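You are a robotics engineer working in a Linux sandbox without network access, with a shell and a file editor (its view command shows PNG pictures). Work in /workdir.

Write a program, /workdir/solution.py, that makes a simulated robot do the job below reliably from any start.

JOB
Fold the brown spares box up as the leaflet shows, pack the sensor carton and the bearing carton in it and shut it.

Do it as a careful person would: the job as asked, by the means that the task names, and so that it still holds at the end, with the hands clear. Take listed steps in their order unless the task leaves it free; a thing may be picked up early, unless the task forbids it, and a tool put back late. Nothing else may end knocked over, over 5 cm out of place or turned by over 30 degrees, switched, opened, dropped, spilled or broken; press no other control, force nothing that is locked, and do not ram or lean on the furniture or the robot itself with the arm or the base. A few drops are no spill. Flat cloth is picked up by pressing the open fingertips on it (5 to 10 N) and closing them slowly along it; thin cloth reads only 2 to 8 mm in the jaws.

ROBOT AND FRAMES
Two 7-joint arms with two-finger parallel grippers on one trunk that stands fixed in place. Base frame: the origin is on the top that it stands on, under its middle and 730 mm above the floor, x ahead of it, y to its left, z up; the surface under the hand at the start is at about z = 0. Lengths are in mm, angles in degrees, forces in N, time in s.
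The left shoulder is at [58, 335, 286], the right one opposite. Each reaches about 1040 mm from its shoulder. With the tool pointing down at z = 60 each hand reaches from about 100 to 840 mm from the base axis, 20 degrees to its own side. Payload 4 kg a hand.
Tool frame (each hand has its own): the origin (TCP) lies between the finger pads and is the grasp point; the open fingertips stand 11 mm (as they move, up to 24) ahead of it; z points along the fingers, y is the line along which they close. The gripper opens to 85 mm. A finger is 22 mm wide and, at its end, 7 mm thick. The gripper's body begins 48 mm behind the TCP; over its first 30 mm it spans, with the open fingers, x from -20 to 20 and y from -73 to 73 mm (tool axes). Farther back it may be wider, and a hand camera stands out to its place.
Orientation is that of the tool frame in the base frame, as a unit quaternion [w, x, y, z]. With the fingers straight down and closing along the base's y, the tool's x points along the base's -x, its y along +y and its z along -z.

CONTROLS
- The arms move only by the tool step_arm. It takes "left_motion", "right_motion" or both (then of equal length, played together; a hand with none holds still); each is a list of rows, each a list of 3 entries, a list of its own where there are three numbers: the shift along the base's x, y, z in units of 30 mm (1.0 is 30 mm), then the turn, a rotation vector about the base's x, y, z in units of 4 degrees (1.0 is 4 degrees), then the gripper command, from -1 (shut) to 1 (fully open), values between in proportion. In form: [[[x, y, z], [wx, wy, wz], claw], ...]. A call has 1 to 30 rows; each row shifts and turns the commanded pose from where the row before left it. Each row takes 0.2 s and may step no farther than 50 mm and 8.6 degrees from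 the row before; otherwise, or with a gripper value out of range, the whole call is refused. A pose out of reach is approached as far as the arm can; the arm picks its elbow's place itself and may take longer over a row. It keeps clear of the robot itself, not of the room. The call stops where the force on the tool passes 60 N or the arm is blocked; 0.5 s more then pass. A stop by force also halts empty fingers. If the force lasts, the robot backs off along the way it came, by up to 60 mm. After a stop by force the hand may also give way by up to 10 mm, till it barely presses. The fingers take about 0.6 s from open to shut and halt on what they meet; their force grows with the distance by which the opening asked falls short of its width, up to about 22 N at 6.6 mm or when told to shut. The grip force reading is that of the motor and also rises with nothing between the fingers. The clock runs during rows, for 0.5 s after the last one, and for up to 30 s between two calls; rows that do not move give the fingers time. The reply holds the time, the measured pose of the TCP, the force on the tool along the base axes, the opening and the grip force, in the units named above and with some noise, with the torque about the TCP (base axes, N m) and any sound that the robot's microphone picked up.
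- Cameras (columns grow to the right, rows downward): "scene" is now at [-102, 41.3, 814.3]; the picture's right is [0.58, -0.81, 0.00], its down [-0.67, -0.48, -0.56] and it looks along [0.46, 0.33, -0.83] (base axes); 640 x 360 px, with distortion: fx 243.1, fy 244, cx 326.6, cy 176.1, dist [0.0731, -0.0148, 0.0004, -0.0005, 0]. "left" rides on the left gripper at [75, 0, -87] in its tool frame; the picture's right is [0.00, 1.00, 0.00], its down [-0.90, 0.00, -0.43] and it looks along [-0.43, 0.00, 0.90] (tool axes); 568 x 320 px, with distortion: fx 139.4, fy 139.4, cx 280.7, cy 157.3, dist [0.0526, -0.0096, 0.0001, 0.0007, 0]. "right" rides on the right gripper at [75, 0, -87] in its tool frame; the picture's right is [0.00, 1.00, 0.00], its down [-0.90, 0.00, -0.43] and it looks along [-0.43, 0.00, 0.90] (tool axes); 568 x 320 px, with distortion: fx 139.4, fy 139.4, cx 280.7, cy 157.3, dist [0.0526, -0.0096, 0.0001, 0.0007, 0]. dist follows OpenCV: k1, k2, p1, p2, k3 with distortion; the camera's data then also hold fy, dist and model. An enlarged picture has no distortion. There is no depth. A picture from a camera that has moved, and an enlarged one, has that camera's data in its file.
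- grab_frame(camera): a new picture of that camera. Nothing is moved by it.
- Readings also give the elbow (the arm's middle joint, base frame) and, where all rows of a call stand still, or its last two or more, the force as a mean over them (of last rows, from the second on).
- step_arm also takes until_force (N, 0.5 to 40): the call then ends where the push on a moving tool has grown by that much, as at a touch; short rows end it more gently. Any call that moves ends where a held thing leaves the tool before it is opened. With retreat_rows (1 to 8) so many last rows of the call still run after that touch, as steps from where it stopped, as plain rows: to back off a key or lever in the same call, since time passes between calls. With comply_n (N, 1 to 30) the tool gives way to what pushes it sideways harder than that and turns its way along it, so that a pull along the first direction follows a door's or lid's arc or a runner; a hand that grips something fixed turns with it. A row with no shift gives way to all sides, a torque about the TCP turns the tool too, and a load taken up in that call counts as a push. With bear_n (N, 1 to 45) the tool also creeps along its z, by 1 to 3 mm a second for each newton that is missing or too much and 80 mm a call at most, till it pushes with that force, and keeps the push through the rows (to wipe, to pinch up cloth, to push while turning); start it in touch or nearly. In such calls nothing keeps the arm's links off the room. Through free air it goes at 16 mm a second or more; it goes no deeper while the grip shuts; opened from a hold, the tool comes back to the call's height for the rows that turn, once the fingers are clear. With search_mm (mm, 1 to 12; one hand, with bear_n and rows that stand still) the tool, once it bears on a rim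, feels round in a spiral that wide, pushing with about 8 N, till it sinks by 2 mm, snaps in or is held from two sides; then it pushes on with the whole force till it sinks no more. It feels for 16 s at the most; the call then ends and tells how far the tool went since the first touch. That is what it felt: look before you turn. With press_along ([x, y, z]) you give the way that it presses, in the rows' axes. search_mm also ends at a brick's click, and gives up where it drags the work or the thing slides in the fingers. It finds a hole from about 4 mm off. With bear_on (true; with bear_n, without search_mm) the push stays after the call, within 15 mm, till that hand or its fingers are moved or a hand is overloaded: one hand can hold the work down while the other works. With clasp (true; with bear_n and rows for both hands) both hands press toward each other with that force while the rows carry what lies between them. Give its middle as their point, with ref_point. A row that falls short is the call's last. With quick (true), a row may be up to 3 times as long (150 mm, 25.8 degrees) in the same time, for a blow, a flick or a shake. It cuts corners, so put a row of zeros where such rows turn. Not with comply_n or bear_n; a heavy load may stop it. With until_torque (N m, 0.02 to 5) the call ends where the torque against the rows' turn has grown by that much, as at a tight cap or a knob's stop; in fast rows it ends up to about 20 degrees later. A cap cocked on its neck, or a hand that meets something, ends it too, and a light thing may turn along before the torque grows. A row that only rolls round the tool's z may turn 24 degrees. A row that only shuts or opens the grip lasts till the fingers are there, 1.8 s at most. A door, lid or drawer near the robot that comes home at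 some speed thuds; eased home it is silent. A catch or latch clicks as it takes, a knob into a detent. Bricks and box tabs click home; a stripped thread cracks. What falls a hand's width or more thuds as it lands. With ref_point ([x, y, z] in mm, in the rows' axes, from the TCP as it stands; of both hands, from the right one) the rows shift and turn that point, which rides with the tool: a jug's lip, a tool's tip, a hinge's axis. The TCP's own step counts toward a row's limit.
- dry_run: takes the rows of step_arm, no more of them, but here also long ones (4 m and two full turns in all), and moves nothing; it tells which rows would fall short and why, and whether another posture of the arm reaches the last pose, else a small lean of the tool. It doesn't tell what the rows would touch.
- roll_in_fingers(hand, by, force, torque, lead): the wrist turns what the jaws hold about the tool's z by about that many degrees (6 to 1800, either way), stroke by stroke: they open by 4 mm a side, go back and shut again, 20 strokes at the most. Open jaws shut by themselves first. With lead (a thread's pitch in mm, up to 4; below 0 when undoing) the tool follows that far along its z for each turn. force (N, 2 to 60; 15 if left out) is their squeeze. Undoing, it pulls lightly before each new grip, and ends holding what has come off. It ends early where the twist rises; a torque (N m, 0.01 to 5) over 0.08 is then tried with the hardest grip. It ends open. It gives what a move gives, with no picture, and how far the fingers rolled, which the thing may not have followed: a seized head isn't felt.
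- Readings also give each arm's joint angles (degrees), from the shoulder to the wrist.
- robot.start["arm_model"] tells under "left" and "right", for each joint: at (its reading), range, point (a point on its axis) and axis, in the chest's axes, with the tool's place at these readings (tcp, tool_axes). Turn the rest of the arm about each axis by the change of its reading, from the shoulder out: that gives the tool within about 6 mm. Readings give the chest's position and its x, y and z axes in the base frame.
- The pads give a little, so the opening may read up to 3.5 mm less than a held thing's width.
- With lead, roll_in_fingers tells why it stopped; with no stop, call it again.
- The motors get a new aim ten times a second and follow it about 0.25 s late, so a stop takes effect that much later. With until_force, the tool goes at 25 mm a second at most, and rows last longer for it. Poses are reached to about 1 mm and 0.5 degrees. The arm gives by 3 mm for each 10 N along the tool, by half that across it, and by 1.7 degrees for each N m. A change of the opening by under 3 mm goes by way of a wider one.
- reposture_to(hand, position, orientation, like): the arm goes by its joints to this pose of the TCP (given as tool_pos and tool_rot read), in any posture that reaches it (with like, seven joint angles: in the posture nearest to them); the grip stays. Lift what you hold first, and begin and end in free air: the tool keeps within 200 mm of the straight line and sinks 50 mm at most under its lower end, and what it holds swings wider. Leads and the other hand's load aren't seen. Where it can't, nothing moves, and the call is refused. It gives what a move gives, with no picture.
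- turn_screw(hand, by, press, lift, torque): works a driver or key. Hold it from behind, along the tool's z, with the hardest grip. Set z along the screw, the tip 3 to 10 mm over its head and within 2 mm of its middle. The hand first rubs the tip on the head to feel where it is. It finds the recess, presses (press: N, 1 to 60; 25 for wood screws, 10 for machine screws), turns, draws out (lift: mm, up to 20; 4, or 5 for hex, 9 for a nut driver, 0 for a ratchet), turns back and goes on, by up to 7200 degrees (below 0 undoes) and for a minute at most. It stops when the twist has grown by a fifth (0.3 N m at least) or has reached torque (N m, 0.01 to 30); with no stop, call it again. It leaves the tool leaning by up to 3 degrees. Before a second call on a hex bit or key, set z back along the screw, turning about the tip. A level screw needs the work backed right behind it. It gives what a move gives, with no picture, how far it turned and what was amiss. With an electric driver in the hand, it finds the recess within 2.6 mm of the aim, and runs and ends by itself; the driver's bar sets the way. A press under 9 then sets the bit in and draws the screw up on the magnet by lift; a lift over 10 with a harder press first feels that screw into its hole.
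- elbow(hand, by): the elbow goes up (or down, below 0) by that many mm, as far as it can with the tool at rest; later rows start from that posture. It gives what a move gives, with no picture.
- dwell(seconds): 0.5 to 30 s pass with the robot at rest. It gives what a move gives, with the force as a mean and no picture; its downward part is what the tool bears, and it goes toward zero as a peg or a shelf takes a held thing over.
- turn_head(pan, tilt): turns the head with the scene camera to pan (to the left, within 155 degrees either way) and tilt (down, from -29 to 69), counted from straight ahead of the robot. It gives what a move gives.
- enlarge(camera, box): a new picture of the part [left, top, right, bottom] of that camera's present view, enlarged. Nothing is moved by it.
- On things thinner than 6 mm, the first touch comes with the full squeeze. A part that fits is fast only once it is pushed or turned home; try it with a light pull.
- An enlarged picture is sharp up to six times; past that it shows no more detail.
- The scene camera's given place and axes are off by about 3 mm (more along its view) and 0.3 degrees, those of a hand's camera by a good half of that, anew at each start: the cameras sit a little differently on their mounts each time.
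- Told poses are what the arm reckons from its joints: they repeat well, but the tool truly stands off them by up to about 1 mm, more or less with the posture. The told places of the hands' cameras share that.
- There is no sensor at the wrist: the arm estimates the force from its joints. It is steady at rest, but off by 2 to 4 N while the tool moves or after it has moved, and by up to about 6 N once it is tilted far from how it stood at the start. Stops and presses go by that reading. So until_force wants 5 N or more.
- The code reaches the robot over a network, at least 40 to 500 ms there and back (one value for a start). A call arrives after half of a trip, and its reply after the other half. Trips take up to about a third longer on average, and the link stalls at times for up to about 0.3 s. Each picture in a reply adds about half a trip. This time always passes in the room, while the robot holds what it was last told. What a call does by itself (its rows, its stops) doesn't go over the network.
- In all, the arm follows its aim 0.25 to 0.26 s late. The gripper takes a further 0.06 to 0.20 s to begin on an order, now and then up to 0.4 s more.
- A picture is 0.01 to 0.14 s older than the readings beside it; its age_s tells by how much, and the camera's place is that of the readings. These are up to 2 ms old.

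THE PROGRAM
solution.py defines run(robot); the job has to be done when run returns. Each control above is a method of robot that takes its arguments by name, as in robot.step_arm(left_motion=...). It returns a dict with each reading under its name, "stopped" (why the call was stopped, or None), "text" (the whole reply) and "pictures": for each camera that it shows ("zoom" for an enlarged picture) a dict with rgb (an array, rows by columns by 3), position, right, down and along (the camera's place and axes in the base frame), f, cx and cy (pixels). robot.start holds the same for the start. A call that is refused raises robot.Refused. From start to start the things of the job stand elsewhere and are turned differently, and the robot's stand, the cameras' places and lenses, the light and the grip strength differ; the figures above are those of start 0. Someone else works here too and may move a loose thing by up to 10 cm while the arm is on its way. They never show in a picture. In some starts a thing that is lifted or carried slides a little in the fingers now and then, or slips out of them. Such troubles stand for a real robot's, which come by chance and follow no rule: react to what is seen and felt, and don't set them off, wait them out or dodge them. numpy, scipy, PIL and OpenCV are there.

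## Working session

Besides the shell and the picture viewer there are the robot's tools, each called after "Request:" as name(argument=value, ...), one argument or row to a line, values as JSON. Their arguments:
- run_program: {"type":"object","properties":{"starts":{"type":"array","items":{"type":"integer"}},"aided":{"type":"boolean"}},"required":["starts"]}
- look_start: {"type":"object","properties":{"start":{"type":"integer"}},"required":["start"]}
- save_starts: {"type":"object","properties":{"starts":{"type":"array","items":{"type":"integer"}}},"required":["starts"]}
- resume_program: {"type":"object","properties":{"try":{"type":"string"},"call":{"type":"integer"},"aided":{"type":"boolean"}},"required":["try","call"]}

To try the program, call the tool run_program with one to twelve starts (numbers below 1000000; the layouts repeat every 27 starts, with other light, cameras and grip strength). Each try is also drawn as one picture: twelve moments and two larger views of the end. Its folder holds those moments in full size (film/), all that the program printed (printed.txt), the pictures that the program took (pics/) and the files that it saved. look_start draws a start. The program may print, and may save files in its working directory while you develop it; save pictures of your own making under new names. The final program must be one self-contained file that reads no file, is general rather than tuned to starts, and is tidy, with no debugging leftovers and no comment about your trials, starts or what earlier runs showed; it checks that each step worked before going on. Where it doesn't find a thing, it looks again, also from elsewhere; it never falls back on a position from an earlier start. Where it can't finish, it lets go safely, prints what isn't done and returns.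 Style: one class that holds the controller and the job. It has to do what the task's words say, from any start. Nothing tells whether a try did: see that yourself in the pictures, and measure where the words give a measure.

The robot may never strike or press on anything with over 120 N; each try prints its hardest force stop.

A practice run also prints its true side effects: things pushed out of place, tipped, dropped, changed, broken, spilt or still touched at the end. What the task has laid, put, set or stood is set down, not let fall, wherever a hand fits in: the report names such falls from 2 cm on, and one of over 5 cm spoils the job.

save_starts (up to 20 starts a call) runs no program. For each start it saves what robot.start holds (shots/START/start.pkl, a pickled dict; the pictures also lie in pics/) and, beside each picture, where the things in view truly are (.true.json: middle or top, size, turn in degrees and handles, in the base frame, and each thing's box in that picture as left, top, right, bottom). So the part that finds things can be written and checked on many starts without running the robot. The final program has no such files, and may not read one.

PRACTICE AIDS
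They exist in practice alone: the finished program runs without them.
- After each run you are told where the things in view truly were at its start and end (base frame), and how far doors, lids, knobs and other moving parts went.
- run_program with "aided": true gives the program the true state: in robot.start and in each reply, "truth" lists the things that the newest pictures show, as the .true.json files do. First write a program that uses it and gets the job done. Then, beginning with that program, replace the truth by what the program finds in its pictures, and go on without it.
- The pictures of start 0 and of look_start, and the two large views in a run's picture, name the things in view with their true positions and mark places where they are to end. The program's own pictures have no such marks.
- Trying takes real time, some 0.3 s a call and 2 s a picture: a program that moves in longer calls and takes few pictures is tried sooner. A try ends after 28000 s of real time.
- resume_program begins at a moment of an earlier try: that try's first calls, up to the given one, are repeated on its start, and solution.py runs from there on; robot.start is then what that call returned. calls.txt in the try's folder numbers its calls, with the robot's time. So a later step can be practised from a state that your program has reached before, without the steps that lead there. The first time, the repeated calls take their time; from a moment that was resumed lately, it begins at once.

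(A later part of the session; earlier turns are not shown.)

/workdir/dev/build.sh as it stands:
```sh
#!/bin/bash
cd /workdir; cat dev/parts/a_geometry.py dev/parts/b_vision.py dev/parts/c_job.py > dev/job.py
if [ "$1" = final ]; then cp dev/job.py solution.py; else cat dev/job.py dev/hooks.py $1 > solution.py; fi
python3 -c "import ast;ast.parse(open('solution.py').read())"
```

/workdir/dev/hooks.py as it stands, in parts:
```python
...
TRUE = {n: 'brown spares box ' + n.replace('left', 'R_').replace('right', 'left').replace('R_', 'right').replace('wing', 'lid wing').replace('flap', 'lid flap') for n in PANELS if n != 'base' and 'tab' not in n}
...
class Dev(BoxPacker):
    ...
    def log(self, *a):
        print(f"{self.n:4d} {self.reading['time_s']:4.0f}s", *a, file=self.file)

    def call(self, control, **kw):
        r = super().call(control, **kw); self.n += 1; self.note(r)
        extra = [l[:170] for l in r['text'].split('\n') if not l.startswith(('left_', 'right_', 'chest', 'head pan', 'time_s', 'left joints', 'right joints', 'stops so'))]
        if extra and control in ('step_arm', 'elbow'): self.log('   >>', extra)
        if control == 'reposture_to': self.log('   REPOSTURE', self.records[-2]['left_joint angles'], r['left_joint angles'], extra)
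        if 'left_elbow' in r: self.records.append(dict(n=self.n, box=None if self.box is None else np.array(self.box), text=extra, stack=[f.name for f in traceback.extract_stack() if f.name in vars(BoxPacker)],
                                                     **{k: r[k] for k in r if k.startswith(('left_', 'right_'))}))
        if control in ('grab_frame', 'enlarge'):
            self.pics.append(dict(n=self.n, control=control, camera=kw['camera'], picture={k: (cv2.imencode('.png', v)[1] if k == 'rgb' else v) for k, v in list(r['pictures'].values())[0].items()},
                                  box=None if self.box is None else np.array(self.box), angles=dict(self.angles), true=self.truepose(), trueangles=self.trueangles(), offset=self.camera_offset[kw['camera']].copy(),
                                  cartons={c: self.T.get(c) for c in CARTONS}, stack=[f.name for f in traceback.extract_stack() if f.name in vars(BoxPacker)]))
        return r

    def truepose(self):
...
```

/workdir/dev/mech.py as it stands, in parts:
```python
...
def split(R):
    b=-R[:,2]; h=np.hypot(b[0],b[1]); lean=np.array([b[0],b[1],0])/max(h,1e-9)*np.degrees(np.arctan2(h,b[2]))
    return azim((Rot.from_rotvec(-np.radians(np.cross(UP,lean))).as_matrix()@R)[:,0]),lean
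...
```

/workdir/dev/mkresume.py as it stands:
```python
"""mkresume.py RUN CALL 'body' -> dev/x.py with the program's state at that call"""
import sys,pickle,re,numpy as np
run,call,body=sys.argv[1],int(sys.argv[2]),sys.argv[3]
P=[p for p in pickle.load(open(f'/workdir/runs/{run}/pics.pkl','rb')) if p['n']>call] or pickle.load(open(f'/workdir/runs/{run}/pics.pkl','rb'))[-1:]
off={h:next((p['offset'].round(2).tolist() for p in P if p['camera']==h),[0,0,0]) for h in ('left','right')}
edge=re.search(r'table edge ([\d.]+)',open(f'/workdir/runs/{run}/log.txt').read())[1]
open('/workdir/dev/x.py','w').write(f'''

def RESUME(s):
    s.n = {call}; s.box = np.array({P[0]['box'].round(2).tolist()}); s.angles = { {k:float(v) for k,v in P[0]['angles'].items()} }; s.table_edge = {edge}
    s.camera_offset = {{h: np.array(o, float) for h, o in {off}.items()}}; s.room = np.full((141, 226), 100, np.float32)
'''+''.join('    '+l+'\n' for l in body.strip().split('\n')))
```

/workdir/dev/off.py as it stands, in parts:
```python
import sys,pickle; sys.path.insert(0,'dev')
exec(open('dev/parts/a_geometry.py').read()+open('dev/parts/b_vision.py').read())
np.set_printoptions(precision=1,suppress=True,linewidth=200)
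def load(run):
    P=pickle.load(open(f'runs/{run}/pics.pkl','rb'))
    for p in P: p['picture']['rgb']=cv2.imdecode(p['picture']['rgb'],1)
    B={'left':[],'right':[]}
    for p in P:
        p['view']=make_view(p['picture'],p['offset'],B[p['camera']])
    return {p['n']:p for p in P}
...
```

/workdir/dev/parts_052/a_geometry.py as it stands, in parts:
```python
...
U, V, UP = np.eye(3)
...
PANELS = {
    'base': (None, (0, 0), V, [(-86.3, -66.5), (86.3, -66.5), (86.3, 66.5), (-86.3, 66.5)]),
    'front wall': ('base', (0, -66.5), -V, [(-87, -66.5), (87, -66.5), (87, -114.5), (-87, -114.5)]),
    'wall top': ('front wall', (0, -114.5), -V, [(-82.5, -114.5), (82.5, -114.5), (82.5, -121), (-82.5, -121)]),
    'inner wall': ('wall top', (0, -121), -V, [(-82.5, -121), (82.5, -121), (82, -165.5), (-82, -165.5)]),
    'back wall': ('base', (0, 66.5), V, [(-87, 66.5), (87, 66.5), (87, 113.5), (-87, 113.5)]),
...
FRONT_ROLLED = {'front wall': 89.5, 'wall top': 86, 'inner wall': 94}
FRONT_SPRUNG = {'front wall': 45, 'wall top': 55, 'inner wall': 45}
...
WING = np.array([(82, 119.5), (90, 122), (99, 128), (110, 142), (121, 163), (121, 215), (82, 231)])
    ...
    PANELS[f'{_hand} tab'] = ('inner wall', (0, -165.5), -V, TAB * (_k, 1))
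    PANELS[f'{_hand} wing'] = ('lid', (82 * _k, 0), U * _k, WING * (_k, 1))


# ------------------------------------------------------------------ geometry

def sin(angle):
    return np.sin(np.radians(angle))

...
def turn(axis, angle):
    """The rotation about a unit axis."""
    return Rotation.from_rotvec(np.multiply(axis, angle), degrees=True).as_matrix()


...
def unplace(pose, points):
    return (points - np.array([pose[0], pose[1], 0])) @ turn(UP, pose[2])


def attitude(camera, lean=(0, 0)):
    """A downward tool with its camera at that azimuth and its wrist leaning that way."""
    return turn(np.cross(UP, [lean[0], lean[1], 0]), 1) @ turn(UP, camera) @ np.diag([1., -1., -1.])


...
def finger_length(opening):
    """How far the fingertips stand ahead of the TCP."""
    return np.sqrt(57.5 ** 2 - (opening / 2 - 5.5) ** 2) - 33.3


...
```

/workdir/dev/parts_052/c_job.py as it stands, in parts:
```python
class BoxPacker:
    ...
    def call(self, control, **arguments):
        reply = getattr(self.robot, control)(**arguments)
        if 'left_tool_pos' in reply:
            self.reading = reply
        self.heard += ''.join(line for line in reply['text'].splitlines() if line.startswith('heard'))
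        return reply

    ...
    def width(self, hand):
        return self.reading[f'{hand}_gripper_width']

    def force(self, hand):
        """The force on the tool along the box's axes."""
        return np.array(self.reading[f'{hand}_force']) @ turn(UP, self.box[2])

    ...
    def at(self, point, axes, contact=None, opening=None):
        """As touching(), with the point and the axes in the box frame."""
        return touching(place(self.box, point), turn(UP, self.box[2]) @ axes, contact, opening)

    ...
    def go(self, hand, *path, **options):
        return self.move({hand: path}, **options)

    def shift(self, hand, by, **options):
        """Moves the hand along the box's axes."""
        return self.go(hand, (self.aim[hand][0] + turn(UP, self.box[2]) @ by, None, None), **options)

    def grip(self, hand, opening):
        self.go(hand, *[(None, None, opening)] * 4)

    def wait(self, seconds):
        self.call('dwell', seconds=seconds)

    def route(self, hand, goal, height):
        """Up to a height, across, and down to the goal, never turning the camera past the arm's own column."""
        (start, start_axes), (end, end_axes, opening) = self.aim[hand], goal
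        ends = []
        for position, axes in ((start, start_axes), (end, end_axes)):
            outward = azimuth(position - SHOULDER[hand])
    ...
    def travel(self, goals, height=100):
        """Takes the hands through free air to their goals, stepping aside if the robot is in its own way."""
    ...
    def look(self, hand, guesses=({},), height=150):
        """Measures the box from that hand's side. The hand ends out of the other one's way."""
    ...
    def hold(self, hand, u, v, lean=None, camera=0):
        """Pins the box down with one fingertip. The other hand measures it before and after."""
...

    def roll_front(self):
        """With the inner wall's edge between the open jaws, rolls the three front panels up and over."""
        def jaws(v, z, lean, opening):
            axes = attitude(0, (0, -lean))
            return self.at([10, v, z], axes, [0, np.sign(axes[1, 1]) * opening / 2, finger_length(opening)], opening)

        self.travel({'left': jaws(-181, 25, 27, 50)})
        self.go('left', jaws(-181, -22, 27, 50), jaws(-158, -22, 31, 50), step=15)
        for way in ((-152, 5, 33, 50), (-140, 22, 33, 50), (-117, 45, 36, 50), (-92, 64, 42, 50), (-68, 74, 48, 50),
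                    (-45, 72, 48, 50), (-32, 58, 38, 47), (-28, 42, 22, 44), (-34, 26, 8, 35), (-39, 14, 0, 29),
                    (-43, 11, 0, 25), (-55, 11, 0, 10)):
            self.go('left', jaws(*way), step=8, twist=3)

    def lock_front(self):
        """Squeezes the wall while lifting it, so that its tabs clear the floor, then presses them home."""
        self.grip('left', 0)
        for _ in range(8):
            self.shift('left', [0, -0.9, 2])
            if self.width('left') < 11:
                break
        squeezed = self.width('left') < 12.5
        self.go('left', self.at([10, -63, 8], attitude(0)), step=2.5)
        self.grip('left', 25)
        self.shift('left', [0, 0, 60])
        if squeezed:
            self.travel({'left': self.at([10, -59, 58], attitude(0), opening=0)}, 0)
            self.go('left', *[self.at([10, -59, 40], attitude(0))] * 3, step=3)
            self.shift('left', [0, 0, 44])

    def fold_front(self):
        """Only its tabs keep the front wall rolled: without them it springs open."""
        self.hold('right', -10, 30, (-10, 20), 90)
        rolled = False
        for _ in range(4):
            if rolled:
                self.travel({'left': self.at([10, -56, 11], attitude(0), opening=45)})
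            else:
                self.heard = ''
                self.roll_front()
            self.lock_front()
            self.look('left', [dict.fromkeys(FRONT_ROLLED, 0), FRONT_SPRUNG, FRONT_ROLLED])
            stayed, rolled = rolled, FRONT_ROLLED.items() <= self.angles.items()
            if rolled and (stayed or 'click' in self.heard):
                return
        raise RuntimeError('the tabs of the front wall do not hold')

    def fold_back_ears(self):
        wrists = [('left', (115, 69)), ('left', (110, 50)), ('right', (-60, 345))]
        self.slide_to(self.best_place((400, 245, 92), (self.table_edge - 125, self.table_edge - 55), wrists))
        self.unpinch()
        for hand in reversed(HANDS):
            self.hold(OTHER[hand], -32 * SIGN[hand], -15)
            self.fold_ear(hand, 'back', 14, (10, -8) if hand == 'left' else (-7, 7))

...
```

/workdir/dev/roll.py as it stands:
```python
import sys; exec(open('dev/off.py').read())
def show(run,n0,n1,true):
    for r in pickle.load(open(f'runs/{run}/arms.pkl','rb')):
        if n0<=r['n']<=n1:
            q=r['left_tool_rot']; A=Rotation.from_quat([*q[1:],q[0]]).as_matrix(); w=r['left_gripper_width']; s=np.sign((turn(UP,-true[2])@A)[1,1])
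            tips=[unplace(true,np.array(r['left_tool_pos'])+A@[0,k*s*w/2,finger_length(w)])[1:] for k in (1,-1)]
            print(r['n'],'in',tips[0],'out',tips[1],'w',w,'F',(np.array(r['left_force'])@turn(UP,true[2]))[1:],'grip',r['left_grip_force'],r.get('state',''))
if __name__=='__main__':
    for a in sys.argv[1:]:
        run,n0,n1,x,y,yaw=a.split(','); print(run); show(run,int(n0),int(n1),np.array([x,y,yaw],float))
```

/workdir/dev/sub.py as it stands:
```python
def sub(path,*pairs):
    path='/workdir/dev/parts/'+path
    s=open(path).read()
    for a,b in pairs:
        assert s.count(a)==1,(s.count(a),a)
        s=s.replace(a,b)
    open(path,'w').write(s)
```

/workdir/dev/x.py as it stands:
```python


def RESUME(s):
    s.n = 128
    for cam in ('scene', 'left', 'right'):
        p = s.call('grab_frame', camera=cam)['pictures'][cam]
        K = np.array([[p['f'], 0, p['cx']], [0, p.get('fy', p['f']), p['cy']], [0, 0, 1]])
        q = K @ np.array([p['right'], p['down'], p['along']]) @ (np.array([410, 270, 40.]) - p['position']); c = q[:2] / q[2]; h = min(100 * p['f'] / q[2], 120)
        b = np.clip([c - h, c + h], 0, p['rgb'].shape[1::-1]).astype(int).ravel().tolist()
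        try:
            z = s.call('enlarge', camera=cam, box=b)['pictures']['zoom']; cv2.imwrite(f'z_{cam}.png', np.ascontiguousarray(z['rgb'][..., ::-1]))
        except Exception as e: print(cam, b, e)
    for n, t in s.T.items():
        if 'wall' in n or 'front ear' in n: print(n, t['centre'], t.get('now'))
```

Request:
resume_program(
  try="052_start71",
  call=128,
  aided=true,
)

```text
start 71: the program ran to its end; ended at 216 s after 1 calls; force stops 0; side effects: spares is still touched; spares front is still touched; spares inner is still touched; picture: runs/053_start71/film.png
truly, at the start (base frame, mm): brown spares box middle [236.0, 316.0, 2.0], turned 129.0 degrees; sensor carton middle [392.0, 507.0, 10.0], turned 113.0 degrees; brown spares box inside top [235.0, 315.0, 3.0], turned 129.0 degrees; bearing carton middle [184.0, 515.0, 10.0], turned 55.0 degrees; green plug middle [64.0, 691.0, 6.0], turned -90.0 degrees; grey plug middle [109.0, 682.0, 6.0], turned 90.0 degrees; yellow plug middle [154.0, 695.0, 6.0], turned -90.0 degrees; blue plug middle [199.0, 685.0, 6.0], turned -90.0 degrees; wiring chart middle [-195.0, 885.0, 133.0], turned 90.0 degrees; brown spares box left back ear middle [235.0, 174.0, 2.0], turned to 0.0 degrees (shut 90.0, open 0.0); brown spares box left side middle [305.0, 231.0, 2.0], turned to 0.0 degrees (shut 90.0, open 0.0); brown spares box left lid wing middle [160.0, 127.0, 2.0], turned to 0.0 degrees (shut 90.0, open 0.0); brown spares box left front ear middle [377.0, 289.0, 2.0], turned to -0.0 degrees (shut 90.0, open 0.0); orange t-shirt middle [265.0, -202.0, 13.0], its own corners (two of the hem, then the upper outer ends) [[434.0, -37.0, 16.0], [442.0, -377.0, 8.0], [223.0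, -330.0, 1.0], [125.0, -14.0, 5.0]], the middle of its top edge [162.0, -294.0, 2.0], 55% lying open; brown spares box back wall middle [166.0, 259.0, 2.0], turned to -0.0 degrees (shut 90.0, open 0.0); brown spares box lid middle [100.0, 206.0, 2.0], turned to -0.0 degrees (shut 90.0, open 0.0)
truly, at the end (base frame, mm): brown spares box middle [353.0, 261.0, 1.0], turned 89.0 degrees; sensor carton middle [392.0, 507.0, 10.0], turned 113.0 degrees; brown spares box inside top [351.0, 261.0, 3.0], turned 89.0 degrees; bearing carton middle [184.0, 515.0, 10.0], turned 55.0 degrees; brown spares box wall top middle [417.0, 260.0, 48.0], turned to 98.4 degrees (shut 90.0, open 0.0); brown spares box inner wall middle [404.0, 260.0, 26.0], turned to 59.7 degrees (shut 90.0, open 0.0); brown spares box front wall middle [420.0, 260.0, 25.0], turned to 88.7 degrees (shut 90.0, open 0.0); brown spares box right front ear middle [417.0, 317.0, 25.0], turned to 89.6 degrees (shut 90.0, open 0.0); brown spares box back wall middle [262.0, 263.0, 2.0], turned to 0.2 degrees (shut 90.0, open 0.0); brown spares box left front ear middle [415.0, 203.0, 25.0], turned to 89.6 degrees (shut 90.0, open 0.0); brown spares box left side middle [351.0, 175.0, 25.0], turned to 90.5 degrees (shut 90.0, open 0.0); brown spares box left back ear middle [267.0, 160.0, 25.0], turned to -39.8 degrees (shut 90.0, open 0.0); brown spares box right side middle [354.0, 347.0, 25.0], turned to 90.6 degrees (shut 90.0, open 0.0); brown spares box right back ear middle [272.0, 367.0, 25.0], turned to -41.8 degrees (shut 90.0, open 0.0); brown spares box lid middle [177.0, 264.0, 2.0], turned to -0.1 degrees (shut 90.0, open 0.0); brown spares box left lid wing middle [173.0, 165.0, 2.0], turned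 to 0.0 degrees (shut 90.0, open 0.0)
truly, parts that move: brown spares box left back ear turns from 90 (shut) to 0 (open) degrees: 0 at the start, -73 to 0.7 on the way, -39.8 at the end; brown spares box left side turns from 90 (shut) to 0 (open) degrees: 0 at the start, 0 to 159.1 on the way, 90.5 at the end; brown spares box left lid wing turns from 90 (shut) to 0 (open) degrees: 0 at the start, 0 to 0 on the way, 0 at the end; brown spares box left front ear turns from 90 (shut) to 0 (open) degrees: -0 at the start, -73 to 143.5 on the way, 89.6 at the end; brown spares box back wall turns from 90 (shut) to 0 (open) degrees: -0 at the start, -0 to 0.2 on the way, 0.2 at the end; brown spares box lid turns from 90 (shut) to 0 (open) degrees: -0 at the start, -0.1 to -0 on the way, -0.1 at the end; brown spares box inner wall turns from 90 (shut) to 0 (open) degrees: 0 at the start, -0.6 to 59.7 on the way, 59.7 at the end; brown spares box right front ear turns from 90 (shut) to 0 (open) degrees: -0 at the start, -76 to 135.7 on the way, 89.6 at the end
Traceback (most recent call last):
  File "solution.py", line 1260, in run
    (globals().get('RESUME') or Dev.run)(job)
    ~~~~~~~~~~~~~~~~~~~~~~~~~~~~~~~~~~~~^^^^^
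  File "solution.py", line 1271, in RESUME
    p = s.call('grab_frame', camera=cam)['pictures'][cam]
        ~~~~~~^^^^^^^^^^^^^^^^^^^^^^^^^^
  File "solution.py", line 1192, in call
    box=None if self.box is None else np.array(self.box), angles=dict(self.angles), true=self.truepose(), trueangles=self.trueangles(), offset=self.camera_offset[kw['camera']].copy(),
                                                                                                                                               ~~~~~~~~~~~~~~~~~~^^^^^^^^^^^^^^
KeyError: 'scene'

END 216.2 FW=89 WT=98 IW=60 LS=91 LFE=90 LBE=-42 RS=90 RFE=90 RBE=-40 @[352.6 261.2  89. ] t0
```

```bash
cd /workdir && sed -i "s/s.n = 128/s.n = 128; s.camera_offset['scene'] = np.zeros(3)/" dev/x.py && dev/build.sh dev/x.py
```

```text
(no output)
```

Request:
resume_program(
  try="052_start71",
  call=128,
  aided=true,
)

```text
start 71: the program ran to its end; ended at 217 s after 6 calls; force stops 0; side effects: spares is still touched; spares front is still touched; spares inner is still touched; picture: runs/054_start71/film.png
truly, at the start (base frame, mm): brown spares box middle [236.0, 316.0, 2.0], turned 129.0 degrees; sensor carton middle [392.0, 507.0, 10.0], turned 113.0 degrees; brown spares box inside top [235.0, 315.0, 3.0], turned 129.0 degrees; bearing carton middle [184.0, 515.0, 10.0], turned 55.0 degrees; green plug middle [64.0, 691.0, 6.0], turned -90.0 degrees; grey plug middle [109.0, 682.0, 6.0], turned 90.0 degrees; yellow plug middle [154.0, 695.0, 6.0], turned -90.0 degrees; blue plug middle [199.0, 685.0, 6.0], turned -90.0 degrees; wiring chart middle [-195.0, 885.0, 133.0], turned 90.0 degrees; brown spares box left back ear middle [235.0, 174.0, 2.0], turned to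 0.0 degrees (shut 90.0, open 0.0); brown spares box left side middle [305.0, 231.0, 2.0], turned to 0.0 degrees (shut 90.0, open 0.0); brown spares box left lid wing middle [160.0, 127.0, 2.0], turned to 0.0 degrees (shut 90.0, open 0.0); brown spares box left front ear middle [377.0, 289.0, 2.0], turned to -0.0 degrees (shut 90.0, open 0.0); orange t-shirt middle [265.0, -202.0, 13.0], its own corners (two of the hem, then the upper outer ends) [[434.0, -37.0, 16.0], [442.0, -377.0, 8.0], [223.0, -330.0, 1.0], [125.0, -14.0, 5.0]], the middle of its top edge [162.0, -294.0, 2.0], 55% lying open; brown spares box back wall middle [166.0, 259.0, 2.0], turned to -0.0 degrees (shut 90.0, open 0.0); brown spares box lid middle [100.0, 206.0, 2.0], turned to -0.0 degrees (shut 90.0, open 0.0)
truly, at the end (base frame, mm): brown spares box middle [353.0, 261.0, 1.0], turned 89.0 degrees; sensor carton middle [392.0, 507.0, 10.0], turned 113.0 degrees; brown spares box inside top [351.0, 261.0, 3.0], turned 89.0 degrees; brown spares box wall top middle [417.0, 260.0, 48.0], turned to 98.4 degrees (shut 90.0, open 0.0); brown spares box inner wall middle [405.0, 260.0, 26.0], turned to 59.7 degrees (shut 90.0, open 0.0); brown spares box front wall middle [420.0, 260.0, 25.0], turned to 88.7 degrees (shut 90.0, open 0.0); brown spares box back wall middle [263.0, 263.0, 2.0], turned to 0.2 degrees (shut 90.0, open 0.0); brown spares box left side middle [351.0, 175.0, 25.0], turned to 90.5 degrees (shut 90.0, open 0.0); brown spares box left back ear middle [267.0, 160.0, 25.0], turned to -39.8 degrees (shut 90.0, open 0.0); brown spares box right side middle [354.0, 348.0, 25.0], turned to 90.6 degrees (shut 90.0, open 0.0); brown spares box right back ear middle [272.0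, 367.0, 25.0], turned to -41.8 degrees (shut 90.0, open 0.0); brown spares box lid middle [178.0, 265.0, 2.0], turned to -0.1 degrees (shut 90.0, open 0.0); brown spares box left lid wing middle [173.0, 165.0, 2.0], turned to 0.0 degrees (shut 90.0, open 0.0); brown spares box right lid wing middle [177.0, 364.0, 2.0], turned to 0.1 degrees (shut 90.0, open 0.0); brown spares box lid flap middle [97.0, 266.0, 2.0], turned to -0.0 degrees (shut 90.0, open 0.0)
truly, parts that move: brown spares box left back ear turns from 90 (shut) to 0 (open) degrees: 0 at the start, -39.8 to 0 on the way, -39.8 at the end; brown spares box left side turns from 90 (shut) to 0 (open) degrees: 0 at the start, 0 to 90.5 on the way, 90.5 at the end; brown spares box left lid wing turns from 90 (shut) to 0 (open) degrees: 0 at the start, 0 to 0 on the way, 0 at the end; brown spares box left front ear turns from 90 (shut) to 0 (open) degrees: -0 at the start, -0 to -0 on the way, -0 at the end; brown spares box back wall turns from 90 (shut) to 0 (open) degrees: -0 at the start, -0 to 0.2 on the way, 0.2 at the end; brown spares box lid turns from 90 (shut) to 0 (open) degrees: -0 at the start, -0.1 to -0 on the way, -0.1 at the end; brown spares box wall top turns from 90 (shut) to 0 (open) degrees: 98.4 at the start, 98.4 to 98.4 on the way, 98.4 at the end; brown spares box inner wall turns from 90 (shut) to 0 (open) degrees: 59.7 at the start, 59.7 to 59.7 on the way, 59.7 at the end
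brown spares box wall top [417.0, 260.0, 48.0] 98.4
brown spares box inner wall [405.0, 260.0, 26.0] 59.7
brown spares box front wall [420.0, 260.0, 25.0] 88.7
brown spares box back wall [263.0, 263.0, 2.0] 0.2
brown spares box right front ear [417.0, 317.0, 25.0] 89.6
END 216.2 FW=89 WT=98 IW=60 LS=91 LFE=90 LBE=-42 RS=90 RBE=-40 @[352.6 261.4  88.9] t0
```

```bash
cd /workdir/runs/054_start71 && ls z_* && python3 -c "
import cv2,glob,numpy as np
I=[cv2.imread(f) for f in sorted(glob.glob('z_*.png'))]
cv2.imwrite('/workdir/pics/g.png',np.hstack([cv2.resize(i,(int(i.shape[1]*480/i.shape[0]),480)) for i in I]))"
```

```text
z_left.png
z_right.png
z_scene.png
```

View /workdir/pics/g.png

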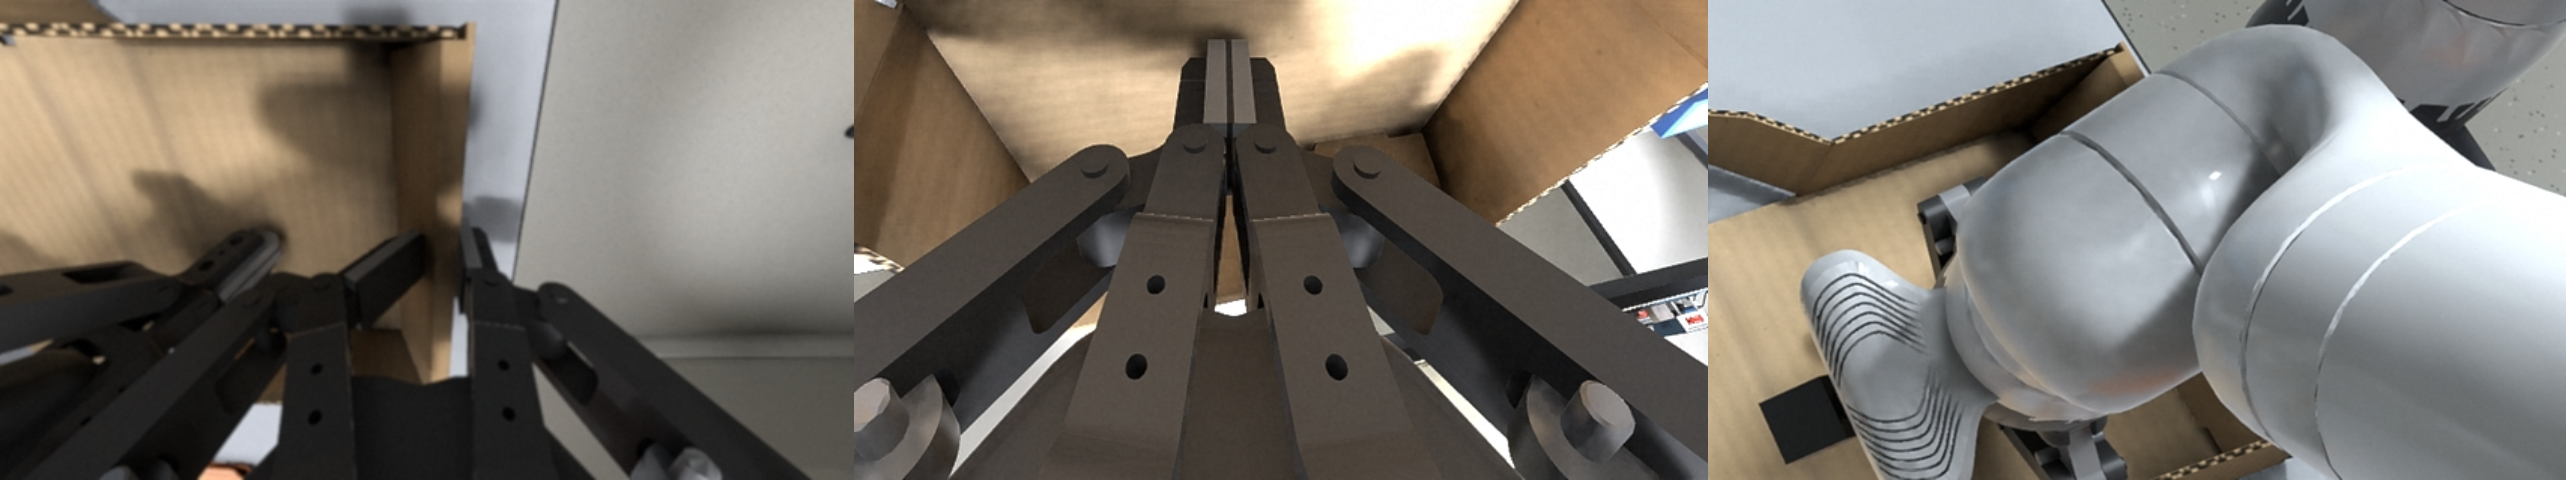

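```bash
cd /workdir && for s in 77 75 70 63; do l=$(grep -m1 roll_front runs/052_start$s/log.txt); n=$(echo $l | awk '{print $1}'); p=$(echo "$l" | sed 's/.*@\[\(.*\)\].*/\1/' | xargs | tr ' ' ','); python3 dev/roll.py 052_start$s,$((n-8)),$((n-1)),$p; done; python3 dev/roll.py 052_start71,148,155,352,263,88.6; python3 -c "import mujoco" 2>&1 | tail -1
```

```text
052_start77
113 in [-94.6  68.2] out [-134.    32.7] w 53.0 F [-4.   6.2] grip 0.6 
114 in [-70.   76.1] out [-104.4   37.5] w 51.7 F [-2.4  4.1] grip 0.2 
115 in [-47.   76.8] out [-81.7  38. ] w 52.0 F [-3.8  7.4] grip 1.1 
116 in [-33.1  63.5] out [-72.4  32.6] w 50.0 F [-2.3  8.4] grip 2.5 
117 in [-30.  47.] out [-73.9  29.4] w 47.3 F [-4.4  4.7] grip 2.1 
118 in [-38.1  35.3] out [-79.3  30.3] w 41.5 F [-5.8 14.7] grip 23.4 
119 in [-42.3  29. ] out [-84.5  30.2] w 42.2 F [-5.  27.6] grip 23.8 
120 in [-46.2  27.4] out [-88.3  28.9] w 42.2 F [-6.7 28. ] grip 23.7 
052_start75
114 in [-91.6  67.3] out [-131.8   30.6] w 54.4 F [-1.4 -0.6] grip 0.0 
115 in [-68.   75.1] out [-102.1   36.9] w 51.2 F [-1.2  0.2] grip 0.0 
116 in [-45.2  76.6] out [-80.6  36.9] w 53.2 F [-3.7  4. ] grip 1.7 
117 in [-31.5  62.5] out [-71.   31.1] w 50.4 F [-2.8  4.7] grip 1.9 
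118 in [-27.   45.8] out [-70.7  28. ] w 47.2 F [-2.6  3.2] grip 1.9 
119 in [-31.8  31.8] out [-71.   26.1] w 39.6 F [1.  7.6] grip 4.6 
120 in [-38.2  16.1] out [-68.6  16.1] w 30.4 F [-3.2  3.1] grip 1.7 
121 in [-42.6  14.2] out [-68.6  14.4] w 26.0 F [-1.1  5.2] grip 3.0 
052_start70
115 in [-68.1  74.4] out [-102.1   36.7] w 50.8 F [-2.4  0. ] grip 0.0 
116 in [-45.5  76.1] out [-80.1  37.8] w 51.6 F [-4.2  6.4] grip 2.1 
117 in [-30.7  62.5] out [-70.   31.5] w 50.0 F [-2.3  5.5] grip 1.5 
118 in [-27.2  46.4] out [-70.5  28.6] w 46.8 F [-2.   4.9] grip 2.8 
119 in [-32.1  33.1] out [-70.6  27.8] w 38.8 F [ 0.5 12.2] grip 7.4 
120 in [-38.8  18.2] out [-68.4  17.9] w 29.6 F [0.4 1.2] grip 3.1 
121 in [-39.3  16.4] out [-68.4  16.6] w 29.1 F [0.6 5.5] grip 2.1 
122 in [-39.9  12.8] out [-68.7  13. ] w 28.8 F [1.8 2.9] grip 4.8 
052_start63
111 in [-68.   78.3] out [-105.3   37.2] w 55.4 F [-5.6  2.3] grip 3.1 
112 in [-46.7  75. ] out [-81.3  36.8] w 51.5 F [-7.7  5.3] grip 1.2 
113 in [-32.2  61.2] out [-71.2  30.7] w 49.5 F [-5.2  4.7] grip 1.0 
114 in [-27.2  45.1] out [-70.7  27.6] w 46.9 F [-3.   4.7] grip 1.4 
115 in [-32.   30.6] out [-69.6  25.3] w 38.0 F [-0.5  8.2] grip 3.6 
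116 in [-36.   19.3] out [-68.3  18.7] w 32.3 F [-0.3 -0.2] grip 1.4 
117 in [-39.3  15.2] out [-69.   15.3] w 29.7 F [-0.8  3.5] grip 1.3 
118 in [-43.6  11.6] out [-68.7  11.6] w 25.1 F [-1.   4.1] grip 1.4 
052_start71
148 in [-95.6  62.9] out [-133.7   29.3] w 50.8 F [-0.5 -0.1] grip 0.0 
149 in [-71.2  72.9] out [-105.5   35.4] w 50.8 F [-1.6 -0.4] grip 0.1 
150 in [-48.3  71.3] out [-82.6  33.8] w 50.8 F [-3.2 -1. ] grip 1.2 
151 in [-35.6  56.5] out [-73.2  27.9] w 47.2 F [-4.8 -0.5] grip 1.4 
152 in [-28.7  42.1] out [-74.8  24. ] w 49.6 F [-0.5 -0.1] grip 21.8 
153 in [-32.4  29.8] out [-76.   23.6] w 44.0 F [-0.7  7.5] grip 38.8 
154 in [-33.5  24.4] out [-78.7  24. ] w 45.2 F [ 1.1 18.6] grip 41.0 
155 in [-33.6  24.2] out [-78.8  24. ] w 45.2 F [ 7.4 27.3] grip 41.2 
```

```bash
cd /workdir && python3 - <<'E'
import glob,re
out=[]
for f in sorted(glob.glob('runs/046*/log.txt')+glob.glob('runs/049*/log.txt')+glob.glob('runs/052*/log.txt')):
    L=open(f).read().split('\n'); roll=0; ev=[]
    for l in L:
        if ' roll_front' in l: roll=int(l.split()[0]); ev=[]
        if 'click' in l: ev.append((int(l.split()[0]),l.count('click')))
        if ' lock_front' in l and 'FW=89' in l: n=int(l.split()[0]); out.append(f"{n-roll}:{[(n-a,c) for a,c in ev]}")
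print(' '.join(out))
E
cat dev/sub.py
```

```text
10:[(1, 2)] 8:[(1, 2)] 10:[(1, 2)] 8:[(1, 2)] 8:[(1, 2)] 11:[(1, 2)] 8:[(1, 2)] 10:[(1, 2)] 10:[(1, 2)] 8:[(1, 2)] 8:[(1, 2)] 10:[(1, 2)] 12:[(1, 2)] 8:[(1, 2)] 9:[(1, 2)] 11:[(1, 2)] 8:[(1, 2)] 8:[(1, 2)] 8:[(1, 2)] 9:[(1, 2)] 9:[(1, 2)] 9:[(1, 2)] 8:[(1, 2)] 8:[(1, 2)] 8:[(1, 2)] 12:[(1, 2)] 9:[(1, 2)] 8:[(1, 2)] 8:[(1, 2)]
def sub(path,*pairs):
    path='/workdir/dev/parts/'+path
    s=open(path).read()
    for a,b in pairs:
        assert s.count(a)==1,(s.count(a),a)
        s=s.replace(a,b)
    open(path,'w').write(s)
```

```bash
cd /workdir && python3 - <<'E'
exec(open('dev/sub.py').read())
s=open('dev/parts/c_job.py').read()
a=s.index('    def roll_front(self):'); b=s.index('    def lock_front(self):')
c=s.index('    def fold_front(self):'); d=s.index('    def fold_back_ears(self):')
sub('c_job.py',(s[a:b],'''    def roll_front(self):
        """One fingertip rolls the three front panels up and over while the other keeps the wall upright.

        It clings to the card, so it goes round the last hinge at one distance. False if the card got past it.
        """
        def jaws(v, z, lean, opening):
            axes = attitude(0, (0, -lean))
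            return self.at([10, v, z], axes, [0, np.sign(axes[1, 1]) * opening / 2, finger_length(opening)], opening)

        self.travel({'left': jaws(-181, 25, 27, 50)})
        self.go('left', jaws(-181, -22, 27, 50), jaws(-158, -22, 31, 50), step=15)
        for way in FRONT_ROLL:
            self.go('left', jaws(*way), step=8, twist=3)
            if self.width('left') > max(way[-1] + 8, 32):
                self.grip('left', 60)
                self.shift('left', [0, -10, 70], step=10)
                return False
        return True

'''),(s[c:d],'''    def fold_front(self):
        """Only its tabs keep the front wall rolled: without them it springs open."""
        rolled = False
        for attempt in range(5):
            if not attempt or self.force('right')[2] < 15:
                self.hold('right', -10, 30, (-10, 20), 90)
            self.heard = ''
            if rolled:
                self.travel({'left': self.at([10, -56, 11], attitude(0), opening=45)})
            if rolled or self.roll_front():
                self.lock_front()
            self.look('left', [dict.fromkeys(FRONT_ROLLED, 0), FRONT_SPRUNG, FRONT_ROLLED])
            stayed, rolled = rolled, FRONT_ROLLED.items() <= self.angles.items()
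            if rolled and (stayed or 'click' in self.heard):
                return
        raise RuntimeError('the tabs of the front wall do not hold')

'''))
sub('a_geometry.py',('''    PANELS[f'{_hand} wing'] = ('lid', (82 * _k, 0), U * _k, WING * (_k, 1))
''','''    PANELS[f'{_hand} wing'] = ('lid', (82 * _k, 0), U * _k, WING * (_k, 1))

# The way of the fingertip that rolls the front wall: V, height, the hand's lean and its opening.
FRONT_ROLL = [(-152, 5, 33, 50), (-140, 22, 33, 50), (-117, 45, 36, 50), (-92, 64, 42, 50), (-68, 74, 48, 50),
              (-47, 73, 54, 46), (-35, 60, 43, 46), (-32, 44, 25, 40), (-34.5, 34, 17, 36), (-39.5, 27, 12, 30),
              (-45, 22, 7, 24), (-39, 12, 0, 29), (-43, 11, 0, 25), (-55, 11, 0, 10)]
'''))
p='/workdir/dev/hooks.py'; s=open(p).read()
s=s.replace("text=extra, stack=","text=extra, state=' '.join(f'{self.T[TRUE[k]][\"now\"]:.0f}' for k in FRONT_ROLLED if TRUE[k] in self.T), true=self.truepose(), stack=")
open(p,'w').write(s)
E
cat > dev/roll.py <<'E'
import sys; exec(open('dev/off.py').read())
np.set_printoptions(precision=0)
k=0
for r in pickle.load(open(f'runs/{sys.argv[1]}/arms.pkl','rb')):
    if 'roll_front' in r['stack']:
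        k+=1; true=r['true']
        if k<int(sys.argv[2]) if len(sys.argv)>2 else k<7: continue
        q=r['left_tool_rot']; A=Rotation.from_quat([*q[1:],q[0]]).as_matrix(); w=r['left_gripper_width']; s=np.sign((turn(UP,-true[2])@A)[1,1])
        tips=[unplace(true,np.array(r['left_tool_pos'])+A@[0,j*s*w/2,finger_length(w)])[1:] for j in (1,-1)]
        print(r['n'],*tips,f'w{w:.0f} F',(np.array(r['left_force'])@turn(UP,true[2]))[1:],r['state'])
    elif k: k=0; print('--')
E
python3 dev/mkresume.py 052_start71 114 "
s.pressing = 'right'; s.box = np.array([353.0, 256.8, 89.2])
G = [dict.fromkeys(FRONT_ROLLED, 0), FRONT_SPRUNG, FRONT_ROLLED]
for dv in (0, -3, 3):
    s.box[0] -= dv
    if s.roll_front():
        s.grip('left', 60); s.shift('left', [0, -10, 70], step=10)
    s.look('left', G)
s.fold_front()
" && dev/build.sh dev/x.py
```

```text
(no output)
```

Request:
resume_program(
  try="052_start71",
  call=114,
  aided=true,
)

```text
start 71: the program ran to its end; ended at 345 s after 103 calls; force stops 0; side effects: spares is still touched; picture: runs/055_start71/film.png
truly, at the start (base frame, mm): brown spares box middle [236.0, 316.0, 2.0], turned 129.0 degrees; sensor carton middle [392.0, 507.0, 10.0], turned 113.0 degrees; brown spares box inside top [235.0, 315.0, 3.0], turned 129.0 degrees; bearing carton middle [184.0, 515.0, 10.0], turned 55.0 degrees; green plug middle [64.0, 691.0, 6.0], turned -90.0 degrees; grey plug middle [109.0, 682.0, 6.0], turned 90.0 degrees; yellow plug middle [154.0, 695.0, 6.0], turned -90.0 degrees; blue plug middle [199.0, 685.0, 6.0], turned -90.0 degrees; wiring chart middle [-195.0, 885.0, 133.0], turned 90.0 degrees; brown spares box left back ear middle [235.0, 174.0, 2.0], turned to 0.0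 degrees (shut 90.0, open 0.0); brown spares box left side middle [305.0, 231.0, 2.0], turned to 0.0 degrees (shut 90.0, open 0.0); brown spares box left lid wing middle [160.0, 127.0, 2.0], turned to 0.0 degrees (shut 90.0, open 0.0); brown spares box left front ear middle [377.0, 289.0, 2.0], turned to -0.0 degrees (shut 90.0, open 0.0); orange t-shirt middle [265.0, -202.0, 13.0], its own corners (two of the hem, then the upper outer ends) [[434.0, -37.0, 16.0], [442.0, -377.0, 8.0], [223.0, -330.0, 1.0], [125.0, -14.0, 5.0]], the middle of its top edge [162.0, -294.0, 2.0], 55% lying open; brown spares box back wall middle [166.0, 259.0, 2.0], turned to -0.0 degrees (shut 90.0, open 0.0); brown spares box lid middle [100.0, 206.0, 2.0], turned to -0.0 degrees (shut 90.0, open 0.0)
truly, at the end (base frame, mm): brown spares box middle [351.0, 269.0, 1.0], turned 89.0 degrees; sensor carton middle [392.0, 507.0, 10.0], turned 113.0 degrees; brown spares box inside top [349.0, 269.0, 3.0], turned 89.0 degrees; bearing carton middle [184.0, 515.0, 10.0], turned 55.0 degrees; brown spares box back wall middle [261.0, 271.0, 2.0], turned to 0.5 degrees (shut 90.0, open 0.0); brown spares box left side middle [349.0, 182.0, 25.0], turned to 90.4 degrees (shut 90.0, open 0.0); brown spares box left back ear middle [265.0, 168.0, 25.0], turned to -39.6 degrees (shut 90.0, open 0.0); brown spares box inner wall middle [411.0, 267.0, 26.0], turned to 93.8 degrees (shut 90.0, open 0.0); brown spares box wall top middle [414.0, 267.0, 49.0], turned to 85.3 degrees (shut 90.0, open 0.0); brown spares box front wall middle [418.0, 267.0, 25.0], turned to 89.4 degrees (shut 90.0, open 0.0); brown spares box right side middle [353.0, 355.0, 25.0], turned to 90.3 degrees (shut 90.0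, open 0.0); brown spares box right back ear middle [271.0, 375.0, 25.0], turned to -41.7 degrees (shut 90.0, open 0.0); brown spares box lid middle [176.0, 273.0, 2.0], turned to -0.2 degrees (shut 90.0, open 0.0); brown spares box left lid wing middle [171.0, 173.0, 2.0], turned to 0.0 degrees (shut 90.0, open 0.0); brown spares box right lid wing middle [175.0, 372.0, 2.0], turned to 0.1 degrees (shut 90.0, open 0.0); brown spares box lid flap middle [95.0, 275.0, 2.0], turned to -0.0 degrees (shut 90.0, open 0.0)
truly, parts that move: brown spares box left back ear turns from 90 (shut) to 0 (open) degrees: 0 at the start, -73 to 0.7 on the way, -39.6 at the end; brown spares box left side turns from 90 (shut) to 0 (open) degrees: 0 at the start, 0 to 159.1 on the way, 90.4 at the end; brown spares box left lid wing turns from 90 (shut) to 0 (open) degrees: 0 at the start, 0 to 0 on the way, 0 at the end; brown spares box left front ear turns from 90 (shut) to 0 (open) degrees: -0 at the start, -73 to 143.5 on the way, 89.6 at the end; brown spares box back wall turns from 90 (shut) to 0 (open) degrees: -0 at the start, -0 to 0.5 on the way, 0.5 at the end; brown spares box lid turns from 90 (shut) to 0 (open) degrees: -0 at the start, -0.2 to -0 on the way, -0.2 at the end; brown spares box inner wall turns from 90 (shut) to 0 (open) degrees: 0 at the start, -0.4 to 108.9 on the way, 93.8 at the end; brown spares box right front ear turns from 90 (shut) to 0 (open) degrees: -0 at the start, -76 to 135.7 on the way, 89.6 at the end
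END 344.5 FW=89 WT=85 IW=94 LS=90 LFE=90 LBE=-42 RS=90 RFE=90 RBE=-40 @[351.  268.6  88.7] t0
```

```bash
cd /workdir && r=$(ls runs | tail -1); python3 dev/roll.py $r 8; grep -v "offsets" runs/$r/log.txt | sed 's/LS=.*@/@/; s/r:F.*w0.0 //' | cut -c1-150
```

```text
122 [-49.  74.] [-77.  36.] w47 F [-4. -0.] 91 29 6
123 [-37.  63.] [-71.  30.] w47 F [-5.  5.] 91 57 11
124 [-34.  46.] [-71.  29.] w41 F [-3.  5.] 91 89 11
125 [-35.  38.] [-71.  27.] w38 F [-1.  9.] 91 99 18
126 [-39.  30.] [-69.  23.] w30 F [0. 6.] 91 98 32
127 [-44.  23.] [-69.  20.] w25 F [1. 3.] 90 97 51
128 [-40.  13.] [-69.  13.] w29 F [1. 2.] 89 97 52
129 [-43.  12.] [-68.  12.] w26 F [ 1. -1.] 89 97 58
130 [-56.  13.] [-68.  13.] w12 F [-3. -2.] 89 70 106
--
142 [-48.  74.] [-75.  36.] w46 F [-2.  0.] 90 70 108
143 [-36.  61.] [-70.  29.] w46 F [-1. -1.] 90 70 108
144 [-34.  45.] [-71.  27.] w41 F [-4. -2.] 83 56 64
145 [-36.  35.] [-71.  25.] w36 F [-3.  1.] 83 60 66
146 [-40.  28.] [-70.  22.] w30 F [-3.  1.] 85 63 77
147 [-45.  23.] [-70.  20.] w24 F [ 0. -0.] 87 69 83
148 [-40.  14.] [-70.  14.] w30 F [-4.  3.] 87 71 82
149 [-44.  12.] [-70.  12.] w26 F [-2.  2.] 88 72 85
150 [-59.  13.] [-69.  13.] w10 F [-4. -2.] 90 75 105
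--
162 [-42.  74.] [-69.  37.] w46 F [-2. -2.] 90 77 102
163 [-33.  63.] [-67.  32.] w46 F [-7. -0.] 90 78 101
164 [-30.  46.] [-67.  30.] w41 F [-7. -1.] 90 78 101
165 [-33.  37.] [-68.  27.] w36 F [-4.  0.] 90 78 101
166 [-38.  29.] [-68.  23.] w31 F [-4. -2.] 90 80 99
167 [-44.  26.] [-68.  23.] w24 F [-5. -0.] 90 80 99
168 [-38.  15.] [-68.  16.] w30 F [-6.  4.] 90 80 99
169 [-32.  14.] [-72.  14.] w40 F [-3.  0.] 90 80 99
170 [-22.  18.] [-82.  18.] w60 F [-1. -0.] 90 80 99
171 [-30.  88.] [-90.  88.] w60 F [-2. -0.] 90 80 99
--
188 [-45.  75.] [-72.  38.] w46 F [-3.  1.] 90 80 99
189 [-33.  63.] [-67.  32.] w47 F [-4. -1.] 90 80 99
190 [-31.  47.] [-68.  30.] w40 F [-6. -0.] 90 80 99
191 [-33.  37.] [-68.  27.] w36 F [-2. -1.] 90 80 99
192 [-38.  30.] [-68.  24.] w31 F [-4.  1.] 90 81 98
193 [-44.  26.] [-68.  23.] w25 F [-6.  0.] 90 81 98
194 [-39.  16.] [-69.  16.] w29 F [-4.  1.] 90 81 98
195 [-42.  15.] [-68.  15.] w26 F [-3.  2.] 90 81 98
196 [-57.  15.] [-68.  15.] w10 F [-6. -2.] 90 81 98
--
 130  218s roll_front -> True l:F[ 3.2 -1.4 -1.8] w12.0 | FW=89 WT=70 IW=106 @[352.4 262.2  89. ] t0
 134  224s    fit left err [-3.7  1.  -0.4] share 0.84 {'FW': 89.5, 'WT': 86, 'IW': 94} | FW=90 WT=70 IW=109 @[352.4 262.2  89. ] t0
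 150  251s roll_front -> True l:F[ 4.1  1.8 -2.3] w10.0 | FW=90 WT=75 IW=105 @[352.6 262.8  89. ] t0
 154  257s    fit left err [-3.8  0.8 -0.5] share 0.87  | FW=90 WT=76 IW=103 @[352.6 262.8  89. ] t0
 167  277s    >> ['heard: click, click']
 171  284s roll_front -> False l:F[ 2.  -1.7 -0.1] w60.4 | FW=90 WT=80 IW=99 @[352.6 263.4  88.9] t0
 173  286s    fit left err [-3.8  0.7 -0.3] share 0.86  | FW=90 WT=80 IW=99 @[352.6 263.4  88.9] t0
 175  288s    fit left err [-3.9  0.6 -0.3] share 0.87  | FW=90 WT=80 IW=99 @[352.6 263.6  88.9] t0
 180  293s    fit left err [-4.   0.7 -0.2] share 0.85  | FW=90 WT=80 IW=99 @[353.  264.4  88.7] t0
 180  293s hold right -10 30 . 90 -> None l:F[ 2.  -2.  -1.5] w0.0 | FW=90 WT=80 IW=99 @[353.  264.4  88.7] t0
 196  316s roll_front -> True l:F[ 6.3 -0.4 -1.5] w10.4 | FW=90 WT=81 IW=98 @[353.4 266.6  88.9] t0
 204  327s lock_front -> None l:F[ 0.8 -0.4 -1.5] w0.0 | FW=90 WT=81 IW=98 @[353.2 267.4  88.7] t0
 206  329s    fit left err [-3.7  0.7 -0.2] share 0.86  | FW=90 WT=81 IW=98 @[353.2 267.4  88.7] t0
 215  343s lock_front -> None l:F[ 1.2 -1.  -0.6] w0.0 | FW=89 WT=85 IW=94 @[351.  268.6  88.7] t0
 217  344s    fit left err [-3.6  0.7 -0.4] share 0.86  | FW=89 WT=85 IW=94 @[351.  268.6  88.7] t0
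```

```bash
cd /workdir && python3 - <<'E'
exec(open('dev/sub.py').read())
sub('c_job.py',('''            if self.width('left') > max(way[-1] + 8, 32):
                self.grip('left', 60)
''','''            if self.jaws_stay_wider('left', max(way[-1] + 8, 32)):
                self.grip('left', 60)
'''),('''    def wait(self, seconds):
        self.call('dwell', seconds=seconds)
''','''    def wait(self, seconds):
        self.call('dwell', seconds=seconds)

    def jaws_stay_wider(self, hand, width):
        if self.width(hand) > width:
            self.wait(1)
        return self.width(hand) > width
'''))
E
grep -B1 "hold right -10" runs/052_start77/log.txt | cut -c1-100; grep "hold right -10" runs/052_start77/log.txt | sed 's/.*@//'
python3 dev/mkresume.py 052_start77 107 "
s.pressing = 'right'; s.look('left'); s.hold = lambda *a: None
s.fold_front()
" && dev/build.sh dev/x.py
```

```text
 107  212s    fit left err [-1.7 -0.5 -0.1] share 0.78  | LS=92 LFE=78 LBE=-41 RS=92 RFE=83 RBE=-40 
 107  212s hold right -10 30 . 90 -> None l:F[-1.   0.1 -0.6] w0.0 r:F[-3.1 -6.1 26. ] w0.0 | LS=92 
[353.8 265.2  90. ] t0
```

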